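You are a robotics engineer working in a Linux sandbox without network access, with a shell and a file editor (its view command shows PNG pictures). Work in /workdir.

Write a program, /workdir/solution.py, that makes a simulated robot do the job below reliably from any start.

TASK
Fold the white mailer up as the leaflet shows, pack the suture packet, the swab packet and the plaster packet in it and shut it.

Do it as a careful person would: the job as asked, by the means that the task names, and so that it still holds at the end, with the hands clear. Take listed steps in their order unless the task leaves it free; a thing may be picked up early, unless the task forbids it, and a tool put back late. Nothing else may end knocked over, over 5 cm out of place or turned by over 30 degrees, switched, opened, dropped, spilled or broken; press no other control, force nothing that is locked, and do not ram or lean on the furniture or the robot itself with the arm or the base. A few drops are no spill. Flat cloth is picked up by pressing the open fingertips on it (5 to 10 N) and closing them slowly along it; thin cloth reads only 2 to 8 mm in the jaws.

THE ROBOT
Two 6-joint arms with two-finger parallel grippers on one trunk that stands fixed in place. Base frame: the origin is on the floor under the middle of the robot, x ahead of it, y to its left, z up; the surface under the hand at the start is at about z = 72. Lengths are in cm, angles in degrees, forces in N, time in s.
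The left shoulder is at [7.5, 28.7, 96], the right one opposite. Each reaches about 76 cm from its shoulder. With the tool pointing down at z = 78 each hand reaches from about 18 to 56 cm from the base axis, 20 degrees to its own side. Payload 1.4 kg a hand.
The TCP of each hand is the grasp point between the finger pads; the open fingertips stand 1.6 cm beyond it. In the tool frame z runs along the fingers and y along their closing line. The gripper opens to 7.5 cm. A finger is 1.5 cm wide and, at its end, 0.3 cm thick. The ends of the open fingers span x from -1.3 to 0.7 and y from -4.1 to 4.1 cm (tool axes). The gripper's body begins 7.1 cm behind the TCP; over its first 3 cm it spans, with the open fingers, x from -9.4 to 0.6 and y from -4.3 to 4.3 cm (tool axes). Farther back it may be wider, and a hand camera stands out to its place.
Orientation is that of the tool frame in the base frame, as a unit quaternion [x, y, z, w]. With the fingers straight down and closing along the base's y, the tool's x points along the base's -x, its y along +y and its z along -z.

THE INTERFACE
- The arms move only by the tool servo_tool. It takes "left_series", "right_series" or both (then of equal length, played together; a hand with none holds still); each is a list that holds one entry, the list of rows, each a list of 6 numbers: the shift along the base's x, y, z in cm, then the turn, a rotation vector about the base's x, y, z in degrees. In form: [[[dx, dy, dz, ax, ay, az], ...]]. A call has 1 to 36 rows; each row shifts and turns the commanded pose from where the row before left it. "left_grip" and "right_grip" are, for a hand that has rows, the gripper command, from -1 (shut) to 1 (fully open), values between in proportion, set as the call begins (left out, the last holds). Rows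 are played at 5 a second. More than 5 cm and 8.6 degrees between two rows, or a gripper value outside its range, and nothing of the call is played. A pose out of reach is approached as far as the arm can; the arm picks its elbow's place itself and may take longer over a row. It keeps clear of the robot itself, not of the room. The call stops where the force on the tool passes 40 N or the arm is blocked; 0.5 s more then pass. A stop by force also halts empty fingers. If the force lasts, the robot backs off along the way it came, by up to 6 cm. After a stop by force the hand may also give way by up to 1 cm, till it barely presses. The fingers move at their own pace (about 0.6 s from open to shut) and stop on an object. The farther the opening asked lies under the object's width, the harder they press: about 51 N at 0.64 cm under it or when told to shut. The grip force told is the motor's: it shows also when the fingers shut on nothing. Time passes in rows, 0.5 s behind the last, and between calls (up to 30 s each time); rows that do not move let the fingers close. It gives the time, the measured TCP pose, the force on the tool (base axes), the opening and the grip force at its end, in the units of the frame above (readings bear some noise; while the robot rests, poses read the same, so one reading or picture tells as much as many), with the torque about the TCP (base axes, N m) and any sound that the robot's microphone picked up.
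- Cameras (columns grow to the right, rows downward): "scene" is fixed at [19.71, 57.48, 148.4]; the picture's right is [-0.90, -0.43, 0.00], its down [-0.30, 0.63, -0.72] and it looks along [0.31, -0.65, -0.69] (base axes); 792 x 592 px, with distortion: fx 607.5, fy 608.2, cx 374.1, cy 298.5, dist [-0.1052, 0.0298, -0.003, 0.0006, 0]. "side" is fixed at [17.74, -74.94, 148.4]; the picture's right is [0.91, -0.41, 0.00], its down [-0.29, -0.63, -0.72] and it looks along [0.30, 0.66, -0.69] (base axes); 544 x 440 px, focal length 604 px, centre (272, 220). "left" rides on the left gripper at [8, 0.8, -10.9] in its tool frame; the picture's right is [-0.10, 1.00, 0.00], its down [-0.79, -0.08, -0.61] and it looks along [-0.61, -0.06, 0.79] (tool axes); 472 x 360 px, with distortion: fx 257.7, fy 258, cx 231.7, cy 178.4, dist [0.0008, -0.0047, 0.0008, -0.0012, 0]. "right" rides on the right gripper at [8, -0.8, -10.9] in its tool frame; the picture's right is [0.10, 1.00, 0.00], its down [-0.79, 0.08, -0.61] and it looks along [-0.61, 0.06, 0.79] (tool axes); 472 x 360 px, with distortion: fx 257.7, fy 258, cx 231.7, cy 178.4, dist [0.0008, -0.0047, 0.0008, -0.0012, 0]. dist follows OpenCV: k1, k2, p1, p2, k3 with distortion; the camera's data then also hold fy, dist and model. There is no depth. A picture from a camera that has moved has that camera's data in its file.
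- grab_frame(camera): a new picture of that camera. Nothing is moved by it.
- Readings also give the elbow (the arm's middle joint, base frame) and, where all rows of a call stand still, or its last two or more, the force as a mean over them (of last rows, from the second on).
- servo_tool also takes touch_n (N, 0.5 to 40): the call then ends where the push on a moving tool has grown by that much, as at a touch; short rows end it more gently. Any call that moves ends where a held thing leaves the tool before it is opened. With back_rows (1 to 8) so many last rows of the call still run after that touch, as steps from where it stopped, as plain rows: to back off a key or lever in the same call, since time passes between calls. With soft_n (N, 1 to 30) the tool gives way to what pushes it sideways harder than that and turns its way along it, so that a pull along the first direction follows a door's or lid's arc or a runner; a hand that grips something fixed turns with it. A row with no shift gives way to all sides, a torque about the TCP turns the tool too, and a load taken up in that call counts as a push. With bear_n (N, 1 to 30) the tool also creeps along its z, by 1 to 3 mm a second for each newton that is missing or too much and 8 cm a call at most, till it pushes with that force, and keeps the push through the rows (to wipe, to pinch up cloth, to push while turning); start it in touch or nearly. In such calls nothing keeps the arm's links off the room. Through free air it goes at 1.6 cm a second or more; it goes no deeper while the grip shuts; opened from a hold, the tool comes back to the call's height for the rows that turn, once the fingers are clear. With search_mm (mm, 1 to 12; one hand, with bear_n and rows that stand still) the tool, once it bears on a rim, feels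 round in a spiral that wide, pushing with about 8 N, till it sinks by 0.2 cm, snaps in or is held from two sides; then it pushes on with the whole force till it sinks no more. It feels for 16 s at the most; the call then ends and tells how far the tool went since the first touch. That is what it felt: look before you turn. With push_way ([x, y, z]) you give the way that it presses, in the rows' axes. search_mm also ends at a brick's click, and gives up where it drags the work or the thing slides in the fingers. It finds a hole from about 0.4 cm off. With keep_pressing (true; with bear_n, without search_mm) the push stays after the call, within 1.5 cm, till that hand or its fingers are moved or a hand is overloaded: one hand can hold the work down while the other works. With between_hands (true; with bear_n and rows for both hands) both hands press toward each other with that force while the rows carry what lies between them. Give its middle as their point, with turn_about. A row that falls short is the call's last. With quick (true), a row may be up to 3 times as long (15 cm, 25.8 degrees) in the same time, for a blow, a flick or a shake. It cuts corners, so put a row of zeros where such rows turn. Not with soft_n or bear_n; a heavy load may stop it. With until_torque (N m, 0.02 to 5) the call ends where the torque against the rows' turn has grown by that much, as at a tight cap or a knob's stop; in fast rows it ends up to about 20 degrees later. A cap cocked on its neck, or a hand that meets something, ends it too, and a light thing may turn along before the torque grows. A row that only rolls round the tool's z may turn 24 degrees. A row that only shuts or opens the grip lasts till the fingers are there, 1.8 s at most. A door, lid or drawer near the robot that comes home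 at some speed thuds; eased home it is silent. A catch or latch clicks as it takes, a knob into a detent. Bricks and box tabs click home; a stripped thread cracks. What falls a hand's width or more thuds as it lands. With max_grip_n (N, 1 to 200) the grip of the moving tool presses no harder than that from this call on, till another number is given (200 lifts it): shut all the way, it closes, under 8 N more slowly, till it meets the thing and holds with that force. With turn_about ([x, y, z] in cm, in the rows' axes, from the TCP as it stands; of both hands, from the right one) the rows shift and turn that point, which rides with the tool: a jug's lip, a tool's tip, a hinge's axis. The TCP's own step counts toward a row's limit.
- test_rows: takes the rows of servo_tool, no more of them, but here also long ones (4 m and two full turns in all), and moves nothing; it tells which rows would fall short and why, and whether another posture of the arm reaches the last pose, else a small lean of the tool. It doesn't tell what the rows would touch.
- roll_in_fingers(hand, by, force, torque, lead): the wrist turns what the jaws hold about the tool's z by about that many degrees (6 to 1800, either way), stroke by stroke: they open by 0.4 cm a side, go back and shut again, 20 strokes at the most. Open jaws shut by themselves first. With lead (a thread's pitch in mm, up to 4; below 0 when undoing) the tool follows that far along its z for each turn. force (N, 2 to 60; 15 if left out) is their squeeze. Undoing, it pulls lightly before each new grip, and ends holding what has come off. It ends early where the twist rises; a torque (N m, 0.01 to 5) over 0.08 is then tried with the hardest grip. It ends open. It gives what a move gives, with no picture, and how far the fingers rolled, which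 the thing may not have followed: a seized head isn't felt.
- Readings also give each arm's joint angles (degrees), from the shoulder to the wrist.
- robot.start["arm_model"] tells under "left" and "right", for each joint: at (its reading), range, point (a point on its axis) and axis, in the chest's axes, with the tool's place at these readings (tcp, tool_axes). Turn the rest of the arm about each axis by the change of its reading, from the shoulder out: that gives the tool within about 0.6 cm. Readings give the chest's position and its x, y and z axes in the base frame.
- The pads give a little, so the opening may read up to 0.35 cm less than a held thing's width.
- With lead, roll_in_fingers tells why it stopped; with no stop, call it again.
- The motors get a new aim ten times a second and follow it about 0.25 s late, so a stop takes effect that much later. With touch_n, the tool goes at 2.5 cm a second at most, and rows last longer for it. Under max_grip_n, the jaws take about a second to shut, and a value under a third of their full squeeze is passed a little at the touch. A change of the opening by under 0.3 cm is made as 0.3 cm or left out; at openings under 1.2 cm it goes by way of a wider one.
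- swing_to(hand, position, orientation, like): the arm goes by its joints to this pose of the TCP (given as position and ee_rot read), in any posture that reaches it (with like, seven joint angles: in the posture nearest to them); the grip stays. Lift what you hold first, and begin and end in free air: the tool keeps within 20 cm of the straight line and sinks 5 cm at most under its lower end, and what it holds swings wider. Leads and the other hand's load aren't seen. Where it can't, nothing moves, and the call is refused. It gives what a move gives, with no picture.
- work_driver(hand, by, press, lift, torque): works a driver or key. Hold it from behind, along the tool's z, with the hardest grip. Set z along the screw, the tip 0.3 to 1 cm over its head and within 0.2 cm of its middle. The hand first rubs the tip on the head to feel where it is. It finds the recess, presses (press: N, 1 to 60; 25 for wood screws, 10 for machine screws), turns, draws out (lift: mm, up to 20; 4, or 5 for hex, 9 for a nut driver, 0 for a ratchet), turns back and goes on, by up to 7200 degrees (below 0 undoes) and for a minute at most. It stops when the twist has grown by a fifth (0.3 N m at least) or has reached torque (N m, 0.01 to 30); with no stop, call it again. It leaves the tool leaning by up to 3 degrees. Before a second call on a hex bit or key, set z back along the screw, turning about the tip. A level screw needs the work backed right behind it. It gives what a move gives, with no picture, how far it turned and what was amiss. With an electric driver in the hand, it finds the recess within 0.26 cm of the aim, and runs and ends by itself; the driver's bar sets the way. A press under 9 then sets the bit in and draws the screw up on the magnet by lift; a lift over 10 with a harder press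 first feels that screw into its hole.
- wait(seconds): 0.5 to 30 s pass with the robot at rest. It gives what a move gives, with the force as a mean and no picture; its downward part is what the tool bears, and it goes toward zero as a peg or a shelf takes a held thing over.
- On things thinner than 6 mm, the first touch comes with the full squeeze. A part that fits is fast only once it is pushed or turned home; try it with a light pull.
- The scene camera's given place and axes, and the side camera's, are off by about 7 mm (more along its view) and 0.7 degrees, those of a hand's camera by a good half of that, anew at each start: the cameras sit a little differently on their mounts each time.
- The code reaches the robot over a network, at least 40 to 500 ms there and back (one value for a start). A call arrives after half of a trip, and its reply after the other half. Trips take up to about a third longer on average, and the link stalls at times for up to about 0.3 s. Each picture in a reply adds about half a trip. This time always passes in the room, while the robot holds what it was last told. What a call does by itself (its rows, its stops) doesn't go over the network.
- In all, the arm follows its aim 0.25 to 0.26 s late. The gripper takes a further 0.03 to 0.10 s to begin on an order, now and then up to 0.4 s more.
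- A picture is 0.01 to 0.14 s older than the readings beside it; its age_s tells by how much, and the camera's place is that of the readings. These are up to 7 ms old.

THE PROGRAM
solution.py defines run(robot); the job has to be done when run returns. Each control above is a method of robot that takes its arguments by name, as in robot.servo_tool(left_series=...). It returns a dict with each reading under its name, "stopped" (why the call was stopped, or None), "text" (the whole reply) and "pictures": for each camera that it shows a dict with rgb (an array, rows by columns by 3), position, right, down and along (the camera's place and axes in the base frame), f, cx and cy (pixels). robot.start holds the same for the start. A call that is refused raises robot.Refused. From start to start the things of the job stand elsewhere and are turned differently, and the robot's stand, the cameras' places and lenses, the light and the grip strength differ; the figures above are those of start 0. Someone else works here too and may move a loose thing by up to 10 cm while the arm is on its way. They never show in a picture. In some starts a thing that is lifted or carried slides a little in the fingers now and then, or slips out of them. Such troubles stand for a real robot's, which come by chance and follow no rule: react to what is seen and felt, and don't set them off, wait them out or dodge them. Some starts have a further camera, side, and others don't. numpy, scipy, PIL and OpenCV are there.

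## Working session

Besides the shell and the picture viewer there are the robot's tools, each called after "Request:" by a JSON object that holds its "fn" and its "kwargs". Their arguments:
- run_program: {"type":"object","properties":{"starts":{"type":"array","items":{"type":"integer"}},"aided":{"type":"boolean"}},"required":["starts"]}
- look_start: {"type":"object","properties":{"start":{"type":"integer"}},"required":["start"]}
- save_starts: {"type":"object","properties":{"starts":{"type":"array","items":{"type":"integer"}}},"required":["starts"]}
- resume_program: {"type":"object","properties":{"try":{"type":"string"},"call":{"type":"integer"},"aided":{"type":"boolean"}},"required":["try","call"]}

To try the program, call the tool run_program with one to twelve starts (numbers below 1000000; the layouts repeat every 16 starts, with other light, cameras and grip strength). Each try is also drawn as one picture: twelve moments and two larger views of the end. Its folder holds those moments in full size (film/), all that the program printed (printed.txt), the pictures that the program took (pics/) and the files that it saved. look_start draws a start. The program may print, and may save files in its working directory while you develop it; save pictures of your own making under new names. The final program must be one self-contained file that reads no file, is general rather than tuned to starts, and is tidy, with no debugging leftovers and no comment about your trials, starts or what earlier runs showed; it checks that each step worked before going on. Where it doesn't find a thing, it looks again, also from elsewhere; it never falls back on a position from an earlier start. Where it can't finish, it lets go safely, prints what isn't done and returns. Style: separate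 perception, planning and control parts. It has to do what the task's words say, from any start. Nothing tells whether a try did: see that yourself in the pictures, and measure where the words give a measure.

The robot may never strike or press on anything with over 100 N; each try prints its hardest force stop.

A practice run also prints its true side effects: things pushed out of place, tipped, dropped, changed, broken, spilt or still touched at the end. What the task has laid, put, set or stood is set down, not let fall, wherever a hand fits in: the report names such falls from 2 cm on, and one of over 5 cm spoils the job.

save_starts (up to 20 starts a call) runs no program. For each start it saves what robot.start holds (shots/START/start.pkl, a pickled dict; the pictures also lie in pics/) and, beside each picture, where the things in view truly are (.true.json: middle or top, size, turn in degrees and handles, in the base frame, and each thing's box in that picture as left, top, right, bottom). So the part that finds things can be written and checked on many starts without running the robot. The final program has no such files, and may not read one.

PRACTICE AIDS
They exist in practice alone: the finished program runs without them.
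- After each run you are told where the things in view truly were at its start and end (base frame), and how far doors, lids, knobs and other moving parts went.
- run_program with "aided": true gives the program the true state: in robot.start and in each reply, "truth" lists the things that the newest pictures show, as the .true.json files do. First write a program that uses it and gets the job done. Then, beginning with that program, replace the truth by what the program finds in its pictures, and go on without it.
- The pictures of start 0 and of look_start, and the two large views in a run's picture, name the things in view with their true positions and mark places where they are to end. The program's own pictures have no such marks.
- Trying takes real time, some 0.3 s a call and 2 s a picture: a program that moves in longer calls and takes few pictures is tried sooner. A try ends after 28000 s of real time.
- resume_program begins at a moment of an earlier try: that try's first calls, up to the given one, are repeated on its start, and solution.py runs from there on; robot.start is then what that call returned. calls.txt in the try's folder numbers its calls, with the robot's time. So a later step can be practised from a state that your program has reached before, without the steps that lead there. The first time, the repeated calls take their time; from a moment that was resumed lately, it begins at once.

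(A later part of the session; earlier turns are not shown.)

```bash
cd /workdir; cat src/40_plan*; cat src/50_ctl*
```

```text
# ======================================================================================
# Planning: waypoints in the mailer's frame
# ======================================================================================

OPEN = 7.5
DOWN = np.array([0, 0, -1.0])
TIP = np.array([-0.3, 0, 1.6])      # the end of the shut fingers in the tool frame
PADS = np.array([-0.5, 0, 0.8])     # where they hold a packet
MIDDLE = np.array([5, 0, CARD])     # of the flat blank
LEAST_X = 42                        # of the box, once the wrists need room in front of the trunk
SLOW, STEADY, FAST = 0.4, 1.0, 3.0  # cm a row


@dataclass
class Waypoint:
    side: int
    point: np.ndarray
    turn: np.ndarray
    push: np.ndarray    # the force that the hand is to exert there
    at: np.ndarray      # the point of the hand that is meant, in the tool frame
    pace: float


def raised(goal, height):
    return replace(goal, point=goal.point + [0, 0, height])


def backed(goal, distance):
    """The waypoint moved back along the fingers."""
    return replace(goal, point=goal.point - distance * goal.turn[:, 2])


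def posture(camera, pitch=0.0, roll=0.0):
    """Tool axes of a hand that points down, with its camera toward the azimuth `camera`.

    It leans toward its camera by `pitch`, and toward the azimuth camera + 90 by `roll`.
    """
    return about_z(camera) @ rotation([-roll, 0, 0]) @ rotation([0, pitch, 0]) @ np.diag([1.0, -1, -1])


def lowest(turn):
    """The point of the shut fingers' end that meets a level surface first."""
    return TIP + [np.clip(-3 * turn[2, 0], -0.5, 0.5), 0, 0]


def fingertip(turn, which, opening):
    """The same for one open finger's pad: +1 is the one toward which a positive roll leans."""
    return lowest(turn) + [0, -which * opening / 2, 0]


class Place:
    """Makes waypoints for one hand in the mailer's frame, mirrored so that v runs to the hand's side."""

    def __init__(self, mailer, side):
        self.mailer, self.side, self.origin = mailer, side, mailer.origin
        self.mirror = np.diag([1.0, side, 1.0])
        self.axes = about_z(mailer.yaw) @ self.mirror

    def __call__(self, point, turn, pace=STEADY, push=(0, 0, 0), at=TIP):
        return Waypoint(self.side, self.origin + self.axes @ point, self.axes @ turn @ self.mirror,
                        self.axes @ push, self.mirror @ at, pace)

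    def local(self, point):
        return self.axes.T @ (point - self.origin)

    def behind(self, name, spot, gap, folds):
        """The point `gap` off a panel's outer face, at a spot of the flat blank, if it were folded so."""
        turn, shift = self.mailer.with_folds(folds).panel_frames()[name]
        return self.local(turn @ self.mirror @ [*spot, -gap] + shift)

    def sweep(self, name, keys, pace=STEADY):
        """Waypoints behind a panel as it folds, through keys (fold, u, v, gap, posture)."""
        way = []
        for (*first, first_turn), (*last, last_turn) in zip(keys, keys[1:]):
            for share in steps(0, 1, 8 / max(abs(last[0] - first[0]), 8))[bool(way):]:
                fold, u, v, gap = first + share * (np.array(last) - first)
                turn = rotation(share * rotvec_of(last_turn @ first_turn.T)) @ first_turn
                point = self.behind(name, (u, v), gap, {name: fold})
                way.append(self(np.maximum(point, [-np.inf, -np.inf, 1.2]), turn, pace))
        return way


def parked(side):
    return Place(Mailer(0, 0, 0), side)((30, 33, 24), posture(170), FAST)


def out_of_the_way(side):
    """Leaves the whole work place to the other arm."""
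    return Place(Mailer(0, 0, 0), side)((29, 42, 24), posture(170), FAST)


def standby(at):
    """Clear of the mailer however it is folded, with the hand's camera on it."""
    if at.mailer.folds[part(at.side, "outer wall")] > 70:
        return at((0, 23, 21), posture(100, 33), FAST)
    return at((-3, 21, 18), posture(100, 20), FAST)


def second_look(mailer, side):
    return Place(mailer, side)((-7, 22, 25), posture(120, 22), FAST)


def table_looks(side):
    """Poses from which a hand's camera sees its half of the table."""
    at = Place(Mailer(0, 0, 0), side)
    return [at((40, 39, 22), posture(185)), at((29, 22, 24), posture(200, -8)), parked(side)]


def facing_robot(mailer, most=0):
    """The mailer as if it were turned about its middle to within so many degrees of straight."""
    yaw = np.clip(wrapped(mailer.yaw), -most, most)
    return mailer.moved_to(*(mailer.origin + (about_z(mailer.yaw) - about_z(yaw)) @ MIDDLE)[:2], yaw)


def calibration_looks(blank, side):
    """Poses over the blank that differ in all joints."""
    x, y, _ = facing_robot(blank).pose
    at = Place(Mailer(np.clip(x, 37, 43), np.clip(y, -10, 10), 0), side)
    return [at((0, 14, 10), posture(180, 10)), at((0, 12, 10), posture(180, 10, 35)),
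            at((-6, 8, 10), posture(90, 25, -30)), at((-4, 8, 10), posture(150, 25, -25)),
            at((10, 13, 11), posture(180, 10, -50)), at((6, 10, 10), posture(90, 30, 35)), at((0, 16, 10), posture(90, 35))]


def route(mailer, goal):
    """The mailer's poses as it is slid to a goal (x, y, yaw): its middle goes straight, and a big turn comes last."""
    turn = wrapped(goal[2] - mailer.yaw)
    first, last = (np.r_[pose[:2], 0] + about_z(pose[2]) @ MIDDLE for pose in (mailer.pose, goal))
    early = np.clip(turn, -25, 25)
    keys = [(first + share * (last - first), share * early) for share in steps(0, 1, 0.1)]
    keys += [(last, turned) for turned in steps(early, turn, 8)[1:]]
    return [mailer.moved_to(*(middle - about_z(mailer.yaw + turned) @ MIDDLE)[:2], wrapped(mailer.yaw + turned))
            for middle, turned in keys]


def needed_room(mailer, goal):
    """The cells that the mailer passes on its way to the work place, and those that the work there takes."""
    x = max(goal[0], LEAST_X)
    work = [np.array([(x + u, side * v) for u, v in half for side in SIDES])
            for half in (((-19, 29), (3, 29), (8, 21)), ((0, 21), (16, 21), (26, 19)))]
    fingers = np.c_[rectangle(-15, -11, -9, 9), np.zeros(4)] @ about_z(mailer.yaw).T + mailer.origin
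    return cells_under([*work, fingers, *(panel for passing in route(mailer, goal) for panel in passing.corners())], 1.5)


@dataclass
class Pinch:
    """How a hand straddles a flap, one finger on the card inside its crease and one behind its edge, and rolls it up."""
    side: int
    crease: tuple           # a point (u, v) of it
    camera: float
    inner: int              # which finger stands on the card
    length: float           # of the flap
    tilt: float = 48
    pitch: tuple = (0, 0)   # at first and at last
    most_inset: float = 2.0
    bite: float = 19
    dip: float = 4          # of the outer finger, so that it gets behind the edge of a flap that lies flat

    @property
    def inward(self):
        return self.inner * about_z(self.camera)[:, 1]

    def root(self, fold):
        """Where the inner finger stands."""
        inset = np.clip(OPEN - 0.45 - self.length * cosd(fold) - CARD * sind(fold), 0, self.most_inset)
        return np.array([*self.crease, CARD]) + inset * self.inward

    def waypoint(self, mailer, root, share, opening=OPEN, force=0, pace=STEADY, dip=0):
        turn = posture(self.camera, np.interp(share, (0, 1), self.pitch), self.inner * (share * self.tilt - dip))
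        return Place(mailer, self.side)(root, turn, pace, force * DOWN, fingertip(turn, self.inner, opening))


def front_wall_pinch(arms, mailer):
    """The pinch on the front wall that is in easiest reach where the mailer lies, or None."""
    def strain(pinch):
        root, arm = pinch.root(mailer.folds[FRONT]), arms[pinch.side]
        first, last = pinch.waypoint(mailer, root, 0, dip=pinch.dip), pinch.waypoint(mailer, root, 1, 2)
        if not arm.has_room_to_press(first):
            return np.inf
        return max(3, 1.5 * arm.shortfall(first), arm.shortfall(raised(first, 8)), arm.shortfall(last))

    def dip(side):
        """A hand that presses tips onto the finger that is farther from its shoulder."""
        outward = unit((mailer.origin - arms[side].points[0]) * [1, 1, 0])
        return 4 + 1.8 * min(outward @ about_z(mailer.yaw)[:, 0], 0)

    best = min((Pinch(side, (-HALF_DEPTH, v), camera, inner, HEIGHT, pitch=(0, pitch), dip=dip(side))
                for pitch, v, (camera, inner), side in product((20, 30, 5), (5.5, -5.5), ((90, -1), (270, 1)), SIDES)), key=strain)
    return best if strain(best) < 9 else None


def shift_into_reach(arms, blank, station):
    """The shortest drag after which the flat blank's front wall can be pinched up."""
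    middle = blank.origin + about_z(blank.yaw) @ MIDDLE
    homeward = (np.r_[station[:2], 0] + MIDDLE - middle) * [1, 1, 0]
    ways = sorted((about_z(azimuth)[:, 0] for azimuth in range(0, 360, 45)), key=lambda way: -way @ homeward)
    for length, way in product((3, 5, 8, 12), ways):
        x, y, _ = middle + length * way
        if station[0] < x < max(middle[0], 50) and abs(y) < max(abs(middle[1]), 14):
            if all(front_wall_pinch(arms, blank.moved_to(*blank.pose + share * length * way)) for share in (0.6, 1)):
                return length * way
    return homeward


def slide_by_front_wall(arms, mailer, goal):
    """The longest stretch of the route that a hand can go with the standing front wall in its fingers.

    Gives the hand's waypoints and the mailer as it then lies.
    """
    poses, fold, best = route(mailer, goal), mailer.folds[FRONT], []
    sides = SIDES if mailer.y > -5 else SIDES[::-1]
    for inward, pitch, v, (camera, way), side in product((0, 20), (15, 0, 30), (4, -4), ((90, 1), (270, -1)), sides):
        free, held = (Place(mailer, side).behind(FRONT, (-9.6, v), -CARD / 2, {FRONT: now}) for now in (fold, fold + inward))
        turn = posture(camera, pitch, way * (90 - fold - inward))
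        stretch = [Place(pose, side)(held if index else free, turn) for index, pose in enumerate(poses)]
        if arms[side].reaches(stretch[len(best)], stretch[0], backed(stretch[0], 4), slack=3):
            stretch = list(takewhile(lambda pose: arms[side].reaches(pose, raised(pose, 8), backed(pose, 3), slack=4), stretch))
            best = max(best, stretch, key=len)
        if len(best) == len(poses):
            break
    if len(best) < 2:
        raise Trouble("no hand reaches the front wall")
    return best, poses[len(best) - 1]


def packet_grasp(arm, side, packet):
    """The waypoint at which a hand takes a packet across its width, and its pitch; None if it is out of reach."""
    yaws = wrapped(packet.yaw - 90 - 60 * side, 180) + 60 * side + np.array([0, 180 * side])
    for pitch, roll in ((13, 0), (25, 0), (0, 0), (13, 8), (13, -8), (25, 8), (25, -8), (-15, 0)):
        for yaw in yaws:
            goal = Place(Mailer(packet.x, packet.y, yaw), side)((0, 0.5, packet.level + 1.2), posture(90, pitch, roll), at=PADS)
            if arm.reaches(goal, raised(goal, 5), backed(goal, 9)):
                return goal, pitch
    return None


def moved_along(goal, packet, moved):
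    """The waypoint that lies to the moved packet as the given one does to the packet."""
    turn = about_z(wrapped(moved.yaw - packet.yaw, 180))
    return replace(goal, point=[moved.x, moved.y, 0] + turn @ (goal.point - [packet.x, packet.y, 0]), turn=turn @ goal.turn)


def laid_down(side, packet, pitch):
    """The waypoint of a hand that sets down a packet which lies lengthwise ahead."""
    return Place(Mailer(packet.x, packet.y, 90 * side), side)((0, 0.5, 1.3), posture(90, pitch), at=PADS)


def lies_in(packet, cells):
    return (cells_under([packet.corners()]) & cells).any()


def free_spots(arm, side, packet, pitch, needed, others, bare):
    """The packet laid lengthwise ahead on spots that are free and in a hand's reach, the near and roomy ones first."""
    def share(cells, margin):
        return cv2.blur(np.float32(cells), [2 * int((size / 2 + margin) / CELL) + 1 for size in (packet.width, packet.length)])

    taken = needed | cells_under([other.corners() for other in others], 1.2)
    cost = (np.hypot(MAP_X - packet.x, MAP_Y - packet.y) + 6 * np.maximum(np.abs(MAP_Y) - 35, 0) + 0.5 * MAP_X
            + 200 * (1 - share(bare, 3)) + 200 * share(taken, 1.5))
    reach = np.hypot(MAP_X - arm.points[0, 0], MAP_Y - arm.points[0, 1])
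    cost[(share(taken | ~bare, 0.7) > 0) | (np.abs(reach - 42) > 16) | (np.abs(side * MAP_Y - 21) > 21)] = np.inf
    while np.isfinite(cost.min()):
        spot = replace(packet, x=MAP_X.flat[cost.argmin()], y=MAP_Y.flat[cost.argmin()], yaw=0.0)
        if arm.reaches(laid_down(side, spot, pitch), raised(laid_down(side, spot, pitch), 4), slack=3):
            yield spot
        cost[np.hypot(MAP_X - spot.x, MAP_Y - spot.y) < 0.9] = np.inf


def core(cells):
    """What is left of the needed room where the table has no more to spare."""
    return cv2.distanceTransform(np.uint8(cells), cv2.DIST_L2, 3) * CELL > 3


def packet_spot(arm, side, packet, pitch, needed, others, bare):
    """The best free spot for a packet that leaves one for the others that are in the way on its side."""
    waiting = [other for other in others if side * other.y > 0 and lies_in(other, needed)]
    for room, later in ((needed, waiting), (needed, []), (core(needed), [])):
        for spot in free_spots(arm, side, packet, pitch, room, others, bare):
            if all(any(free_spots(arm, side, other, 13, room, [spot], bare)) for other in later):
                return spot
    raise Trouble(f"there is no free spot for the {packet.name}")


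EDGES_DOWN = posture(270, -50)      # the fingers' slanting edges lie level
EDGE = np.array([-2.4, 0, -0.3])    # a point of these edges
EAR_SPAN = 6.1                      # the opening of fingers that lie on both ears of a side


def on_front_ear(at, wall, ear):
    """Waypoint of the front finger on the front ear, at these folds, with the other finger a little higher.

    It lies near the wall, since it would slip down the ear's slanting end.
    """
    name = part(at.side, "front ear")
    point = at.behind(name, (-11.38, 10.85), -CARD / 2, {FRONT: wall, name: ear})
    return at(point, rotation([0, -8, 0]) @ EDGES_DOWN, SLOW, at=EDGE + [0, EAR_SPAN / 2, 0])


def on_both_ears(at, wall, opening):
    return at(at.local(on_front_ear(at, wall, 84).point) + [opening / 2, 0, 0], EDGES_DOWN, SLOW, at=EDGE)


def there_and_back(way):
    return way, [replace(goal, pace=max(goal.pace, 1.2)) for goal in way[-2::-1]]


# The ways of shut fingers that get behind a flap and push it so far over that it springs back to square.

def front_wall_way(at):
    upright, turn = posture(90, 25), posture(90, 25, 20)
    u = -HALF_DEPTH - HEIGHT * cosd(at.mailer.folds["front wall"]) - 1.7
    over = at.sweep("front wall", [(90, -10.3, 0, 0.3, turn), (120, -10.3, 0, 0.3, turn), (152, -10.6, 0, 0.1, upright)])
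    return there_and_back([at((u, 14, 13), upright), at((u, 0, 10), upright, FAST), at((u, 0, 2.5), upright),
                           at((min(u + 3, -7.5), 0, 3), turn), *over, replace(over[-1], push=12 * DOWN)])


def back_wall_upright_way(at, now):
    """This one only pushes the back wall upright, by the tuck flap that stands out from it."""
    low, high = posture(180, 25, -50), posture(180, 10, -45)
    up = at.sweep(BACK, [(now, 23.3, 16, 2.5, low), (now, 23.3, 6.3, 2.5, low), (now + 10, 23.3, 6.3, 1.2, low),
                         (max(now + 15, 89), 23.3, 6.3, 0.5, high)])
    return [at((10, 21, 16), low), *up], at.sweep(BACK, [(77, 23.3, 6.3, 1.2, high), (77, 23.3, 17, 1.2, high)], 1.5)


def back_wall_way(at):
    up, away = back_wall_upright_way(at, at.mailer.folds[BACK])
    over = at.sweep(BACK, [(95, 23.3, 6.3, 0.6, posture(180, 10, -45)), (122, 21, 6.3, 0.4, posture(140, 0, -30)),
                           (128, 15, 4, 0.4, posture(100, 15, -15)), (132, 10.8, 2, 0.3, posture(90, 20, -10)),
                           (152, 10.8, 2, 0.1, posture(90, 20))])
    return [*up, *over, replace(over[-1], push=12 * DOWN)], [*over[::-1], *away]


def front_ear_way(at):
    name, first = part(at.side, "front ear"), posture(90, 40, 20)
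    now = at.mailer.folds[name]
    way = at.sweep(name, [(now, -7.4, 13.2, 2, first), (now + 10, -7.4, 13.2, 0.4, first),
                          (max(now + 15, 90), -7.4, 12.9, 0.5, posture(90, 45, 5)),
                          (156, -7.4, 12.8, 0.2, posture(90, 35, -5))], 0.8)
    return there_and_back([raised(way[0], 9), *way])


def back_ear_way(at):
    name, first = part(at.side, "back ear"), posture(180, 10, -55)
    now = at.mailer.folds[name]
    start = at.sweep(name, [(now, 7.8, 17, 2, first), (now, 7.8, 12.3, 2, first), (now + 10, 7.8, 12.3, 0.6, first),
                            (max(now + 15, 60), 7.8, 12.3, 0.6, posture(180, 20, -52))], 0.8)
    over = at.sweep(name, [(65, 7.8, 12.3, 0.6, posture(180, 20, -52)), (90, 7.8, 12.3, 0.5, posture(180, 28, -50)),
                           (125, 7.8, 12.3, 0.6, posture(180, 42, -40)), (154, 7.8, 12.3, 0.5, posture(180, 44, -25))], 0.8)
    return [at((2, 21, 12), first), *start, *over], [*there_and_back(over)[1], at((1, 18, 8), first, 2)]


def wing_way(at):
    name, first = part(at.side, "lid wing"), posture(180, 10, -55)
    now = at.mailer.folds[name]
    way = at.sweep(name, [(now, 16.6, 17, 2, first), (now, 16.6, 12.2, 2, first), (now + 10, 16.6, 12.2, 0.6, first),
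                          (max(now + 15, 90), 16.6, 11.9, 0.5, posture(180, 28, -55)),
                          (145, 16.6, 11.9, 0.5, posture(180, 42, -48)), (178, 16.6, 12.0, 0.2, posture(180, 45, -45))], 0.8)
    there, back = there_and_back([at((2, 21, 14), first), *way])
    return [*there, replace(there[-1], push=at.axes @ [4, 0, 0])], back
# ======================================================================================
# Control
# ======================================================================================

class Hand:
    """Turns waypoints into poses to command, feeding friction, sag and the wanted push forward."""

    def __init__(self, start, side):
        self.side, self.name = side, SIDE_NAME[side]
        self.arm = Arm(start, side)
        self.read(start)
        self.forget_plan()
        self.command = self.read_pose

    def read(self, reply):
        self.joints = np.array(reply[f"{self.name}_joint angles"])[JOINTS]
        self.read_pose = (np.array(reply[f"{self.name}_position"]),
                          Rotation.from_quat(reply[f"{self.name}_ee_rot"]).as_matrix())
        self.opening = reply[f"{self.name}_opening"]
        self.squeeze = reply[f"{self.name}_grasp_force"]
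        self.force = np.array(reply[f"{self.name}_wrist_force"])

    def forget_plan(self):
        """Starts afresh from the readings."""
        self.planned, self.moving, self.push, self.load = self.joints, np.zeros(6), np.zeros(3), np.zeros(6)

    def pose(self):
        return self.arm.true_pose(self.joints - FLEX * self.load, self.moving)

    def point(self, at=TIP):
        tcp, turn = self.pose()
        return tcp + turn @ at

    def eased(self, goal, most=10.5):
        """The waypoint with no more push than keeps the command so near. One farther off passes for a blocked arm."""
        q = self.joints_for(goal.point, goal.turn, goal.at, self.planned, self.arm.home)
        give = COMPLIANCE * self.arm.torques(q, goal.point, goal.push)
        distance = np.linalg.norm(self.arm.pose(q + give)[0] - self.arm.pose(q)[0])
        return replace(goal, push=goal.push * most / max(distance, most))

    def command_for(self, q, at=TIP, push=np.zeros(3)):
        self.moving = np.clip(self.moving + 4 * (q - self.planned) / FRICTION_LAG, -1, 1)
        self.planned, self.push = q, push
        tcp, tool = self.arm.pose(q)
        self.load = self.arm.torques(q, tcp + tool @ at, push)
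        aim = q + (FRICTION_LAG + BACKLASH) * self.moving - SAG * self.arm.weight_torques(q) + COMPLIANCE * self.load
        return self.arm.pose(np.clip(aim, self.arm.limits[0] + 0.5, self.arm.limits[1] - 0.5))

    def joints_for(self, point, turn, at, *seeds):
        for near in seeds or [self.planned]:
            q = self.arm.readings_for(point, turn, near, at)
            if q is not None:
                return q
        self.forget_plan()
        raise Trouble(f"the {self.name} hand can't reach {np.round(point)}")

    def commands_through(self, waypoints):
        commands = []
        for goal in waypoints:
            tcp, turn = self.arm.true_pose(self.planned, 0)
            point, push = tcp + turn @ goal.at, self.push
            twist = rotvec_of(goal.turn @ turn.T)
            count = int(max(np.linalg.norm(goal.point - point) / goal.pace,
                            np.linalg.norm(twist) / min(7.5, 4 * goal.pace),
                            np.linalg.norm(goal.push - push) / 6)) + 1
            for share in np.arange(1, count + 1) / count:
                q = self.joints_for(point + share * (goal.point - point), rotation(twist * share) @ turn, goal.at)
                commands.append(self.command_for(q, goal.at, push + share * (goal.push - push)))
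        return commands

    def commands_by_joints(self, goal):
        """The way to a waypoint along a straight line in the joints' angles."""
        first, last = self.planned, self.joints_for(goal.point, goal.turn, goal.at, self.planned, self.arm.home)
        count = int((np.abs(last - first) / [4, 4, 5, 6, 6, 8]).max()) + 1
        way = [self.arm.clear_of_trunk(first + share * (last - first)) for share in np.arange(1, count) / count]
        return [self.command_for(q) for q in [*way, last]]

    def step_to(self, command):
        step = np.r_[command[0] - self.command[0], rotvec_of(command[1] @ self.command[1].T)]
        self.command = command
        return step

    def take_back(self, steps_not_played):
        for step in steps_not_played[::-1]:
            self.command = self.command[0] - step[:3], rotation(-step[3:]) @ self.command[1]
        self.forget_plan()

    def trim(self, gain=0.6):
        """In free air: makes up for the distance between the planned pose and the one read."""
        wanted, wanted_turn = self.arm.pose(self.planned + BACKLASH * self.moving)
        position, turn = self.arm.pose(self.joints)
        self.command = (self.command[0] + gain * (position - wanted),
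                        rotation(gain * rotvec_of(turn @ wanted_turn.T)) @ self.command[1])


class Crew:
    """The two hands and the cameras."""

    def __init__(self, robot):
        self.robot = robot
        self.hands = {side: Hand(robot.start, side) for side in (LEFT, RIGHT)}
        self.fixed_cameras = [name for name in ("scene", "side") if name in robot.start["pictures"]]
        self.fixed_poses = {}       # of these cameras, as measured
        self.clicks = 0

    def send(self, hands, rows, **options):
        """Plays one call. Tells the row in which it ended because something slipped from the fingers, if it did."""
        series = {f"{hand.name}_series": [rows[:, index].tolist()] for index, hand in enumerate(hands)}
        try:
            reply = self.robot.servo_tool(**series, **options)
        except self.robot.Refused as refusal:
            for index, hand in enumerate(hands):
                hand.take_back(rows[:, index])
            raise Trouble(str(refusal)) from refusal
        self.take(reply)
        if stop := reply["stopped"]:
            slipped = re.search(r"row (\d+).*left the tool", stop)
            pressing = {side: [hand.command] for side, hand in self.hands.items()
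                        if hand not in hands and hand.name not in stop and hand.push.any()}
            for side, hand in self.hands.items():    # a stop takes both hands' commands back to where they are
                hand.command = hand.read_pose
                if side not in pressing and not slipped:
                    hand.forget_plan()
            self.play(pressing, rest=0)
            if not slipped:
                raise FellShort(stop)
            return int(slipped[1])
        if short := next((text for key, text in reply.items() if "out of reach" in key), None):
            last = max(map(int, re.findall(r"row (\d+)", str(short))), default=len(rows))
            for index, hand in enumerate(hands):
                hand.take_back(rows[last:, index])
            raise FellShort(f"a hand fell short in {short}")
        return None

    def take(self, reply):
        for hand in self.hands.values():
            hand.read(reply)
        self.clicks += str(reply.get("heard")).count("click")

    def play(self, commands, openings=None, rest=1, **options):
        """Plays commands ({side: poses}) together, with the grippers set to `openings` ({side: cm})."""
        openings = openings or {}
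        hands = [self.hands[side] for side in {*commands, *openings}]
        own = [commands.get(hand.side) or [hand.command] for hand in hands]
        queue = [[poses[min(index, len(poses) - 1)] for poses in own] for index in range(max(map(len, own), default=0) + rest)]
        for side, opening in openings.items():
            options[f"{SIDE_NAME[side]}_grip"] = float(np.clip(2 * opening / OPEN - 1, -1, 1))
        while queue:
            rows, taken = [], []
            while queue and len(rows) < 30:
                step = np.array([hand.step_to(pose) for hand, pose in zip(hands, queue[0])])
                parts = int((np.linalg.norm(step.reshape(-1, 2, 3), axis=2) / [4.9, 8.5]).max()) + 1
                rows += [step / parts] * parts
                taken += [None] * (parts - 1) + [queue.pop(0)]
            if slipped_in := self.send(hands, np.array(rows), **options):
                queue[:0] = filter(None, taken[slipped_in - 1:])

    def follow(self, *waypoints, openings=None, **options):
        """Leads each hand through its own waypoints, both at once."""
        sides = {goal.side for goal in waypoints}
        self.play({side: self.hands[side].commands_through([goal for goal in waypoints if goal.side == side])
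                   for side in sides}, openings, **options)

    def approach(self, *waypoints, **options):
        """Follows waypoints through free air and trims what is left over at the last."""
        self.follow(*waypoints, **options)
        for side in {goal.side for goal in waypoints}:
            self.hands[side].trim()

    def swing(self, *waypoints, openings=None):
        """Takes each hand through its waypoints by the joints, in free air."""
        commands = {}
        for goal in waypoints:
            commands.setdefault(goal.side, []).extend(self.hands[goal.side].commands_by_joints(goal))
        self.play(commands, openings, rest=2)
        for side in commands:
            self.hands[side].trim(0.4)

    def grip(self, side, opening, force=200, rest=4):
        self.play({}, {side: opening}, rest=rest, max_grip_n=force)
        return self.hands[side].opening

    def look(self, camera):
        """A view from a fixed camera (by name) or from a hand's (by side)."""
        name = SIDE_NAME.get(camera, camera)
        view = View(self.robot.grab_frame(camera=name)["pictures"][name])
        if camera in self.hands:
            hand = self.hands[camera]
            view.read_pose, view.joints, view.moving = hand.read_pose, hand.joints, hand.moving
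            view.hide(hand_shapes(hand.opening) @ hand.read_pose[1].T + hand.read_pose[0])
            view.position, view.axes = hand.arm.true_camera(view)
        elif camera in self.fixed_poses:
            view.position, view.axes = self.fixed_poses[camera]
        return view
```

```bash
cd /workdir; cat src/00_head* src/10_model* src/35_table*; cat dev/lg.sh
```

```text
"""Folds the white mailer up, packs the three packets in it and shuts it.

Lengths are in cm, angles in degrees, forces in N. The mailer's own frame has its origin on the
table under the middle of its floor, u toward the lid, v to the left of that and z up.
"""
import re
from contextlib import contextmanager, suppress
from dataclasses import dataclass, field, replace
from functools import partial
from itertools import cycle, product, takewhile

import cv2
import numpy as np
from scipy.ndimage import map_coordinates
from scipy.optimize import least_squares
from scipy.spatial.transform import Rotation

TABLE_Z = 72.0
SIDES = LEFT, RIGHT = 1, -1
SIDE_NAME = {LEFT: "left", RIGHT: "right"}


class Trouble(Exception):
    """A step did not go as planned."""


class FellShort(Trouble):
    """An arm could not follow its command all the way."""


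class GiveUp(Exception):
    """A step has failed too often."""


# ======================================================================================
# Geometry
# ======================================================================================

def unit(vector):
    vector = np.asarray(vector, float)
    return vector / np.linalg.norm(vector, axis=-1, keepdims=True)


def cross_matrix(a):
    return np.array([[0, -a[2], a[1]], [a[2], 0, -a[0]], [-a[1], a[0], 0]])


def rotation(rotvec):
    """Matrix of a rotation vector in degrees."""
    return cv2.Rodrigues(np.radians(np.asarray(rotvec, float)))[0]


def rotvec_of(matrix):
    return np.degrees(Rotation.from_matrix(matrix).as_rotvec())


def about_z(angle):
    return rotation([0, 0, angle])


def cosd(angle):
    return np.cos(np.radians(angle))


def sind(angle):
    return np.sin(np.radians(angle))


def wrapped(angle, period=360):
    return (angle + period / 2) % period - period / 2


def steps(first, last, most):
    """Evenly spaced values from first to last, no more than `most` apart."""
    return np.linspace(first, last, int(np.ceil(abs(last - first) / most)) + 1)


# ======================================================================================
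# The mailer: panels joined by creases
# ======================================================================================

CARD = 0.3
HALF_DEPTH, HALF_WIDTH, HEIGHT = 5.4, 9.32, 6.32
FRONT, BACK, LID, TUCK = "front wall", "back wall", "lid", "tuck flap"


@dataclass
class Panel:
    parent: str
    crease: tuple       # a point (u, v) of the crease that joins it to its parent, on the flat blank
    axis: tuple         # direction (u, v) about which it folds up
    outline: list       # convex outline on the flat blank


def rectangle(u0, u1, v0, v1):
    return [(u0, v0), (u1, v0), (u1, v1), (u0, v1)]


def part(side, name):
    return f"{SIDE_NAME[side]} {name}"


def make_panels():
    tuck = [(22.2, 7.9), (25.9, 7.85), (26.9, 7.55), (27.6, 6.85), (27.9, 5.85)]
    ear = [(5.85, 9.0), (5.85, 13.7), (6.2, 14.1), (9.95, 14.1), (11.35, 11.7), (11.4, 9.0)]
    wing = [(11.9, 8.25), (12.6, 10.3), (14.2, 12.3), (16.4, 13.75), (19.6, 13.75), (21.45, 8.25)]
    panels = {
        "floor": Panel("", (0, 0), (0, 0), rectangle(-5.4, 5.4, -9.32, 9.32)),
        "front wall": Panel("floor", (-5.4, 0), (0, 1), rectangle(-11.7, -5.4, -9.1, 9.1)),
        "back wall": Panel("floor", (5.4, 0), (0, -1), rectangle(5.4, 11.72, -9.1, 9.1)),
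        "lid": Panel("back wall", (11.72, 0), (0, -1), rectangle(11.72, 22.2, -8.35, 8.35)),
        "tuck flap": Panel("lid", (22.2, 0), (0, -1), [(u, -v) for u, v in tuck] + tuck[::-1]),
    }
    for side in (LEFT, RIGHT):
        for name, parent, crease, outline in (
                ("front ear", "front wall", 9.0, [(-u, v) for u, v in ear]),
                ("back ear", "back wall", 9.0, ear),
                ("outer wall", "floor", 9.32, rectangle(-5.52, 5.52, 9.32, 15.64)),
                ("wall top", part(side, "outer wall"), 15.64, rectangle(-5.15, 5.15, 15.64, 16.3)),
                ("inner wall", part(side, "wall top"), 16.3,
                 [(-5.15, 16.3), (5.15, 16.3), (4.85, 22.5), (-4.85, 22.5)]),
                ("lid wing", "lid", 8.25, wing)):
            panels[part(side, name)] = Panel(parent, (0, side * crease), (side, 0),
                                             [(u, side * v) for u, v in outline])
    for panel in panels.values():
        outline = np.array(panel.outline, float)
        turns_left = cv2.contourArea(np.float32(outline), oriented=True) > 0
        panel.outline = outline if turns_left else outline[::-1]
    return panels


PANELS = make_panels()
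CREASES = [name for name in PANELS if name != "floor"]


@dataclass
class Mailer:
    """Where the mailer lies and how far each crease is folded."""
    x: float
    y: float
    yaw: float
    folds: dict = field(default_factory=lambda: dict.fromkeys(CREASES, 0.0))

    @property
    def origin(self):
        return np.array([self.x, self.y, TABLE_Z])

    @property
    def pose(self):
        return np.array([self.x, self.y, self.yaw])

    def moved_to(self, x, y, yaw):
        return replace(self, x=x, y=y, yaw=yaw)

    def bend(self, side):
        """How far a side's inner wall is turned against its outer wall."""
        return self.folds[part(side, "wall top")] + self.folds[part(side, "inner wall")]

    def is_locked(self, side):
        """A side wall that isn't locked springs back much farther than this."""
        return self.folds[part(side, "outer wall")] > 75

    def fixed_folds(self):
        """The folds that locked side walls hold square."""
        names = ("front ear", "back ear", "outer wall", "wall top", "inner wall")
        return {part(side, name): 90.0 for side in SIDES if self.is_locked(side) for name in names}

    def with_folds(self, folds):
        return replace(self, folds={**self.folds, **folds})

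    def panel_frames(self):
        """For each panel, the turn and shift that take it from the flat blank to where it is."""
        frames = {"floor": (about_z(self.yaw), self.origin)}
        for name in CREASES:
            panel = PANELS[name]
            turn = rotation(np.array([*panel.axis, 0]) * self.folds[name])
            pivot = np.array([*panel.crease, CARD / 2])
            parent_turn, parent_shift = frames[panel.parent]
            frames[name] = parent_turn @ turn, parent_turn @ (pivot - turn @ pivot) + parent_shift
        return frames

    def corners(self):
        """The corners of each panel, in the base frame."""
        return [np.c_[PANELS[name].outline, np.zeros(len(PANELS[name].outline))] @ turn.T + shift
                for name, (turn, shift) in self.panel_frames().items()]


PACKET_HEIGHT = 1.6


@dataclass
class Packet:
    name: str
    length: float
    width: float
    hue: float          # of its carton, in degrees
    x: float = 0.0
    y: float = 0.0
    yaw: float = 0.0    # of its length
    level: float = 0.0  # of its underside, above the table

    def corners(self, margin=0.0):
        half = self.length / 2 + margin, self.width / 2 + margin
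        return np.array([(u, v, self.level + z) for z in (0, PACKET_HEIGHT) for u, v in rectangle(
            -half[0], half[0], -half[1], half[1])]) @ about_z(self.yaw).T + [self.x, self.y, TABLE_Z]


PACKETS = (Packet("suture packet", 9.5, 4.8, 54), Packet("swab packet", 7.0, 5.4, 215),
           Packet("plaster packet", 8.5, 4.2, 357))


# ======================================================================================
# Perception: what lies on the table
# ======================================================================================

CELL = 0.5
MAP_X, MAP_Y = np.meshgrid(np.arange(0, 90, CELL), np.arange(-64, 64, CELL), indexing="ij")


def from_above(view, image):
    """An image of this view laid out on the table's map, and the cells that it shows."""
    pixels = view.project(np.dstack([MAP_X, MAP_Y, np.full_like(MAP_X, TABLE_Z)])).astype(np.float32)
    laid_out = cv2.remap(cv2.GaussianBlur(image, (0, 0), 1.2), pixels, None, cv2.INTER_LINEAR, borderMode=cv2.BORDER_REPLICATE)
    return laid_out, view.shows(pixels) & (sampled(view.hidden, pixels, 0) == 0)


def cells_under(shapes, margin=0.0):
    """The cells of the map within a margin of these convex shapes."""
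    cells = np.zeros(MAP_X.shape, np.uint8)
    for corners in shapes:
        hull = cv2.convexHull(np.int32(np.rint((corners[:, 1::-1] - [MAP_Y[0, 0], MAP_X[0, 0]]) / CELL)))
        cv2.fillConvexPoly(cells, hull, 1)
    return cv2.distanceTransform(1 - cells, cv2.DIST_L2, 3) * CELL <= margin


def find_blank(view):
    """The best fit of the flat blank anywhere on the table."""
    shade, seen = from_above(view, np.log(view.grey + 20))
    slope = np.array(np.gradient(cv2.GaussianBlur(shade, (0, 0), 1))) * seen
    slope = np.float32(slope / (np.linalg.norm(slope, axis=0) + 0.02))
    beyond = EDGE_POINT + 0.6 * EDGE_OUTWARD + [0, 0, TABLE_Z]
    outer = np.isinf(panel_hits(Mailer(0, 0, 0).panel_frames(), np.array([0, 0, 1e3]), beyond).min(0))
    guesses = []
    for yaw in range(-180, 180, 3):
        cells = np.int32(np.rint(EDGE_POINT[outer] @ about_z(yaw).T / CELL)) + 60
        pattern = np.zeros((121, 121, 3), np.float32)
        np.add.at(pattern, (cells[:, 0], cells[:, 1]), -EDGE_OUTWARD[outer] @ about_z(yaw).T)
        score = sum(cv2.filter2D(slope[axis], -1, pattern[..., axis], borderType=cv2.BORDER_CONSTANT) for axis in (0, 1))
        guesses.append((score.max(), MAP_X.flat[score.argmax()], MAP_Y.flat[score.argmax()], yaw))
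    return fit_edges([view], Mailer(*max(guesses)[1:]), (8, 5, 3, 3), place=(2, 4))


def bare_table(views, blank):
    """The cells that some view shows as plain grey table."""
    around = cells_under(blank.corners(), 9) & ~cells_under(blank.corners(), 3) & (MAP_X > 34)
    bare = np.zeros(MAP_X.shape, bool)
    for view in views:
        colour, seen = from_above(view, np.log(view.rgb.astype(np.float32) + 20))
        plain = seen & (np.hypot(*np.gradient(colour, axis=(0, 1))).max(2) < 0.035)
        if np.count_nonzero(plain & around) > 200:
            tone = colour - np.median(colour[plain & around], 0)
            plain &= (np.ptp(tone, axis=2) < 0.12) & (np.abs(tone.mean(2)) < 0.35)
            bare |= cv2.morphologyEx(np.uint8(plain), cv2.MORPH_OPEN, np.ones((7, 7))) > 0
    return bare


def table_edge(view, blank):
    """How far ahead the table begins, if the view shows a long straight edge across the robot's front."""
    colour, seen = from_above(view, np.log(view.rgb.astype(np.float32) + 20))
    along_x, along_y = (np.abs(slope).max(2) for slope in np.gradient(colour, axis=(0, 1)))
    counted = seen & ~cells_under(blank.corners(), 2) & (np.abs(MAP_Y) < 45)
    marks = np.float32(counted & (along_x > 0.02) & (along_x > 2 * along_y))
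    edge = 0.0
    for slant in np.arange(-0.05, 0.051, 0.01):
        cells = np.dstack([(MAP_Y - MAP_Y[0, 0]), MAP_X + slant * MAP_Y]) / CELL
        found, looked = (sampled(np.float32(image), cells).sum(1) for image in (marks, counted))
        edge = max([edge, *MAP_X[(found > 0.6 * looked) & (found * CELL > 18) & (MAP_X[:, 0] < 40), 0]])
    return edge


def packet_colour(view, packet):
    hue, saturation, value = np.moveaxis(cv2.cvtColor(np.float32(view.rgb / 255), cv2.COLOR_RGB2HSV), 2, 0)
    least = np.interp(value, (0.85, 0.97), (0.33, 0.14))     # strong light washes colours out
    return np.uint8((np.abs(wrapped(hue - packet.hue)) < 20) & (saturation > least) & (saturation * value > 0.09))


def shows_inside(view, mailer, packet):
    """Whether a view from above shows the packet's colour within the box's walls."""
    pixels = np.argwhere(cv2.morphologyEx(packet_colour(view, packet), cv2.MORPH_OPEN, np.ones((3, 3))))[:, ::-1]
    if len(pixels) == 0:
        return False
    spots = (view.onto_level(pixels, TABLE_Z + packet.level + PACKET_HEIGHT) - mailer.origin) @ about_z(mailer.yaw)
    return np.count_nonzero((np.abs(spots[:, :2]) < [HALF_DEPTH, HALF_WIDTH]).all(1)) > 200


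def match_packet(view, packet, middle, cell=0.2):
    """The best place for the packet near a point, and its misfit: 0 for a white label in a coloured border on grey."""
    ticks = np.arange(-55, 56) * cell
    spots = np.dstack([*np.meshgrid(ticks, ticks), np.zeros((len(ticks),) * 2)]) + middle
    pixels = view.project(spots).astype(np.float32)
    seen = view.shows(pixels) & (sampled(view.hidden, pixels, 0) == 0)
    tone = np.log(cv2.remap(view.rgb, pixels, None, cv2.INTER_LINEAR) + 20.0)
    tone -= np.median(tone[seen], 0) if seen.any() else 0
    coloured = np.clip(tone @ unit(cosd(packet.hue - np.array([0, 120, 240]))) / 0.1 - 0.5, 0, 1)
    marks = np.float32(np.where(seen, np.maximum(coloured, np.clip(tone.mean(2) / 0.2 - 0.5, 0, 0.8)), 0.4))

    def cells(corners):
        flat = view.onto_level(view.project(corners), middle[2]) - middle
        shape = np.zeros(marks.shape, np.uint8)
        return cv2.fillConvexPoly(shape, cv2.convexHull(np.int32(16 * (flat[:, :2] - ticks[0]) / cell)), 1, shift=4)

    def best_shift(yaw):
        placed = replace(packet, x=middle[0], y=middle[1], yaw=yaw)
        inside = cells(placed.corners(-0.1))
        around = cv2.dilate(inside, np.ones((11, 11))) - inside
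        scores = cv2.filter2D(marks, -1, np.float32(inside / inside.sum() - around / around.sum()))[30:-30, 30:-30]
        _, score, _, (column, row) = cv2.minMaxLoc(scores)
        return replace(placed, x=middle[0] + ticks[30 + column], y=middle[1] + ticks[30 + row]), 0.9 - score

    found, _ = min(map(best_shift, range(-90, 90, 6)), key=lambda match: match[1])
    found, misfit = min(map(best_shift, found.yaw + np.arange(-4, 5)), key=lambda match: match[1])
    whole, label = (cells(found.corners(margin)[4:]) > 0 for margin in (0, -1.7))
    return found, misfit + coloured[label].mean() + max(1 - coloured[whole].mean() / 0.15, 0) + (1 - seen[whole].mean()) / 2


def find_packet(view, packet):
    """The packet where the view shows it best (None if it isn't seen), and its misfit."""
    joined = cv2.morphologyEx(packet_colour(view, packet), cv2.MORPH_CLOSE, np.ones((5, 5)))
    matches = [(None, 0.72)]
    for contour in cv2.findContours(joined, cv2.RETR_EXTERNAL, cv2.CHAIN_APPROX_SIMPLE)[0]:
        hull = cv2.convexHull(contour)[:, 0]
        if cv2.contourArea(hull) > 80 and view.rays(hull)[:, 2].max() < -0.2:
            top = TABLE_Z + packet.level + PACKET_HEIGHT
            (x, y), size, _ = cv2.minAreaRect(np.float32(view.onto_level(hull, top)[:, :2]))
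            if 15 < x < 80 and abs(y) < 62 and 3.5 < max(size) < packet.length + 5:
                matches.append(match_packet(view, packet, np.array([x, y, top])))
    return min(matches, key=lambda match: match[1])
#!/bin/bash
# lg.sh run first last [filter-out regex]
sed -n "/^$2 /,/^$3 /p" /workdir/runs/$1/log.txt | grep -v "_spy\|look<\|stand_by${4:+\|$4}" | sed -E 's/ stops so far.*//; s/box ([0-9.]+) ([-0-9.]+) /\1,\2,/; s/follow<//; s/_side_wall//g; s/ \|  \|/ |/; s/ t[0-9]+ / /; s/stopped:stopped in row/STOP/; s/ \((right|left) hand\): the//; s/\[ +/[/g; s/  +/ /g' | cut -c1-${W:-125}
```

```bash
cd /workdir; cat tmp/ed1.py; W=170 dev/lg.sh 057_start101 235 300 'swing'; grep -n "MARK\|TROUBLE\|WRONG\|LOST" runs/057_start101/log.txt | cut -c1-150 | sed -n 1,60p
```

```text
import re
def sub(f,a,b,n=1):
    s=open(f).read(); assert s.count(a)>=1,(f,a); assert n==0 or s.count(a)==n,(f,a,s.count(a)); open(f,'w').write(s.replace(a,b))
def between(f,a,b,new):
    s=open(f).read(); i=s.index(a); j=s.index(b,i) if b else len(s); open(f,'w').write(s[:i]+new+s[j:])
235 approach 42.4,0.1,-1 | r [-1.2 25. 2.3] F[3 1 -2] op3.2
236 lift 42.4,0.1,-1 | Rout=5 Rtop=4 Rin=25 | r [-2.1 18.4 1.5] F[0 -1 -2] op3.2
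237 lift 42.4,0.1,-1 | Rout=14 Rtop=6 Rin=28 | r [-1.8 18. 3.5] F[-1 -1 1] op0.3 g19
238 lift 42.4,0.1,-1 | Rout=66 Rin=24 | r [-1.7 12.1 9.1] F[3 -3 0] op0.3 g15
239 lift 42.4,0.1,-1 | Rout=33 Rtop=2 Rin=20 | r [-1.9 17.4 6.6] F[1 0 -2] op4.0
240 lift 42.4,0.1,-1 | Rout=29 | r [-1.3 21.3 11.3] F[1 1 2] op4.0
242 unpin 42.4,0.1,-1 | l [-0.8 3.1 12.8] F[1 0 3] op0.0
245 SEEN 2v 1.4s 0.83/785 d 0.03 0.02 0.2 
249 approach 42.4,0.1,-1 | r [-0.1 4. 1.8] F[-1 1 -2] op0.0
250 pin 42.4,0.1,-1 | r [-0.2 4.2 0.2] F[3 -1 -18] op0.0
251 approach 42.4,0.1,-1 | l [-5.5 9.2 7.6] F[3 0 -2] op6.1
252 draw_front_wall 42.4,0.1,-1 | front=83 Lfe=73 | l [-3.7 9.6 6.4] F[2 1 -6] op6.1
253 draw_front_wall 42.4,0.1,-1 | front=92 Rout=4 | l [-3. 9.4 6.2] F[1 -1 -15] op6.1
254 unpin 42.4,0.1,-1 | r [0.1 4.2 12.2] F[1 0 1] op0.0
257 push_along 42.4,0.1,0 | back=75 | r [12.2 6.4 16.7] F[1 0 3] op0.0
258 push_along 42.4,0.1,0 | back=90 Lwing=-2 | r [6.7 6.4 17.9] F[-2 0 2] op0.0
259 hold_ears 42.3,0.1,-1 | Lfe=70 Lwing=-11 | l [-0. 9.5 6.3] F[2 -2 -20] op6.1
260 push_along 42.3,0.1,-1 | lid=-1 Lwing=-5 | r [11.2 16.9 17.6] F[6 1 0] op0.0
262 SEEN 1v 1.4s 0.59/383 d 0.05 -0.01 0.1 
264 approach 42.2,0.1,-1 | r [-1. 24.6 3.3] F[1 1 -3] op0.0
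265 roll 43.1,1.9,2 | back=87 Lfe=88 Lbe=107 Rout=6 Rtop=-1 Rin=25 | r [-3.2 17. 7. ] F[-2 -1 2] op0.0
266 roll 43.1,1.9,2 | r [-3.2 10.3 5.7] F[2 -2 -3] op3.2
267 press_ridge 43.1,1.9,2 | Rout=0 | r [-4.8 12.3 0.6] F[0 1 -6] op3.2
268 press_ridge 43.1,1.9,2 | r [-5.4 12.1 0.3] F[8 -8 -36] op3.0
269 press_ridge 43.1,1.9,2 | r [-5.1 12.1 0.5] F[5 -6 -28] op2.5
270 press_ridge 43.1,1.9,2 | r [-5. 12.1 0.5] F[5 -6 -26] op2.1
271 press_ridge 43.1,1.9,2 | r [-4.8 12.2 1.4] F[0 0 2] op2.2
272 press_ridge 43.1,1.9,2 | r [-4.6 12.5 1.9] F[3 -4 1] op3.2
273 seat 43.1,1.9,2 | r [-3.5 12.5 2.3] F[6 -9 -10] op3.2
274 stroke 43.1,1.9,2 | r [-3.3 11.8 1.8] F[1 -1 -3] op1.9
275 stroke 43.1,1.9,2 | Lbe=110 | r [-3.2 11.6 1.7] F[-1 0 -1] op1.5
276 grip<stroke 43.1,1.9,2 | r [-3. 11.2 1.8] F[-2 1 0] op0.8
277 stroke 43.1,1.9,2 | r [-2.9 11.6 1.8] F[-1 0 0] op1.5
278 grip<stroke 43.1,1.9,2 | r [-2.7 11.2 1.9] F[-2 0 1] op0.8
279 stroke 43.1,1.9,2 | r [-2.8 11.6 1.9] F[-2 0 0] op1.5
280 grip<stroke 43.1,1.9,2 | r [-2.8 11.1 1.9] F[-1 -1 1] op0.8
281 stroke 43.1,1.9,2 | r [-2.8 11.5 2. ] F[-1 0 0] op1.5
282 grip<stroke 43.1,1.9,2 | r [-2.6 11. 2. ] F[-2 1 1] op0.6
283 stroke 43.1,1.9,2 | r [-2.7 11.5 2.1] F[-1 -2 0] op1.5
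284 grip<stroke 43.1,1.9,2 | r [-2.7 11.1 2.1] F[-2 0 -1] op0.7
285 stroke 43.1,1.9,2 | Lfe=90 | r [-3. 11.2 1.4] F[0 -1 -3] op0.7
286 stroke 43.1,1.9,2 | r [-3.7 11.4 0.8] F[0 -1 -2] op0.7
287 stroke 43.1,1.9,2 | r [-4. 12.1 1. ] F[2 -5 0] op2.0
288 stroke 43.1,1.9,2 | r [-3.8 11.8 1.1] F[-2 2 2] op1.5
289 grip<stroke 43.1,1.9,2 | r [-3.3 11.3 1.4] F[-1 1 1] op0.7
290 stroke 43.1,1.9,2 | r [-3.2 11.6 1.5] F[-1 0 2] op1.5
291 grip<stroke 43.1,1.9,2 | r [-3.1 11.4 1.5] F[-1 0 1] op0.6
292 stroke 43.1,1.9,2 | Lbe=112 | r [-3.1 11.6 1.6] F[-1 0 1] op1.5
293 grip<stroke 43.1,1.9,2 | r [-3. 11.3 1.6] F[-1 0 1] op0.7
294 stroke 43.1,1.9,2 | r [-2.9 11.6 1.7] F[-1 -1 1] op1.5
295 grip<stroke 43.1,1.9,2 | r [-3. 11.4 1.7] F[-2 1 1] op0.7
296 stroke 43.1,1.9,2 | r [-3.1 11.5 1.7] F[-2 0 1] op1.5
297 grip<stroke 43.1,1.9,2 | r [-3. 11.3 1.7] F[0 -1 1] op0.5
298 stroke 43.1,1.9,1 | r [-2.8 11.4 1.2] F[0 0 -1] op0.5
299 stroke 43.1,1.8,1 | r [-3.2 11.5 0.5] F[0 0 -4] op0.5
300 seat 43.0,1.9,1 | r [-3.7 12.8 1.2] F[0 -6 4] op3.2
1:0 MARK finding the blank
60:54 MARK creasing an inner wall
61:54 MARK laying the mailer straight
62:54 MARK moving the plaster packet aside
78:68 MARK laying the mailer straight
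94:82 MARK laying the mailer straight
110:96 MARK laying the mailer straight
135:119 MARK laying the mailer straight
159:140 MARK creasing an inner wall
172:151 MARK raising the back wall
203:178 MARK folding the ears in
204:178 MARK laying the mailer straight
240:209 MARK folding the ears in
265:230 MARK locking a side wall
266:230 MARK raising a side wall
420:380 MARK locking a side wall
421:380 MARK raising a side wall
575:531 SEEN 2v 1.7s 0.78/656 d 0.06 -0.04 -0.4 Rin25+69 WRONG 
576:531 MARK locking a side wall
577:531 MARK laying the mailer straight
588:541 SEEN 2v 0.6s 0.80/717 d 0.01 -0.05 0.4 Rout9-4 Rin25+68 WRONG 
589:541 MARK folding the ears in
604:554 SEEN 2v 1.3s 0.80/819 d -0.03 0.03 -0.4 Rout9-6 Rin13+87 WRONG 
605:554 MARK folding the ears in
615:563 SEEN 1v 0.3s 0.75/383 d -0.09 0.12 -0.0 Rin13+87 WRONG 
620:567 SEEN 2v 1.1s 0.82/808 d 0.09 0.11 -0.1 Rout9-7 Rin13+88 WRONG 
621:567 MARK raising a side wall
637:582 TROUBLE a hand fell short in row 4 (row 4: the arm would meet the other arm; short by 0.4 cm and 3.0 degrees)
643:586 MARK raising a side wall
714:653 MARK locking a side wall
715:653 MARK folding the ears in
731:666 MARK raising a side wall
783:715 MARK packing the suture packet
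803:733 MARK packing the swab packet
823:751 MARK packing the plaster packet
843:769 MARK shutting the lid
844:769 MARK folding a wing in
864:787 MARK folding a wing in
884:805 MARK folding the tuck flap
935:853 MARK end
```

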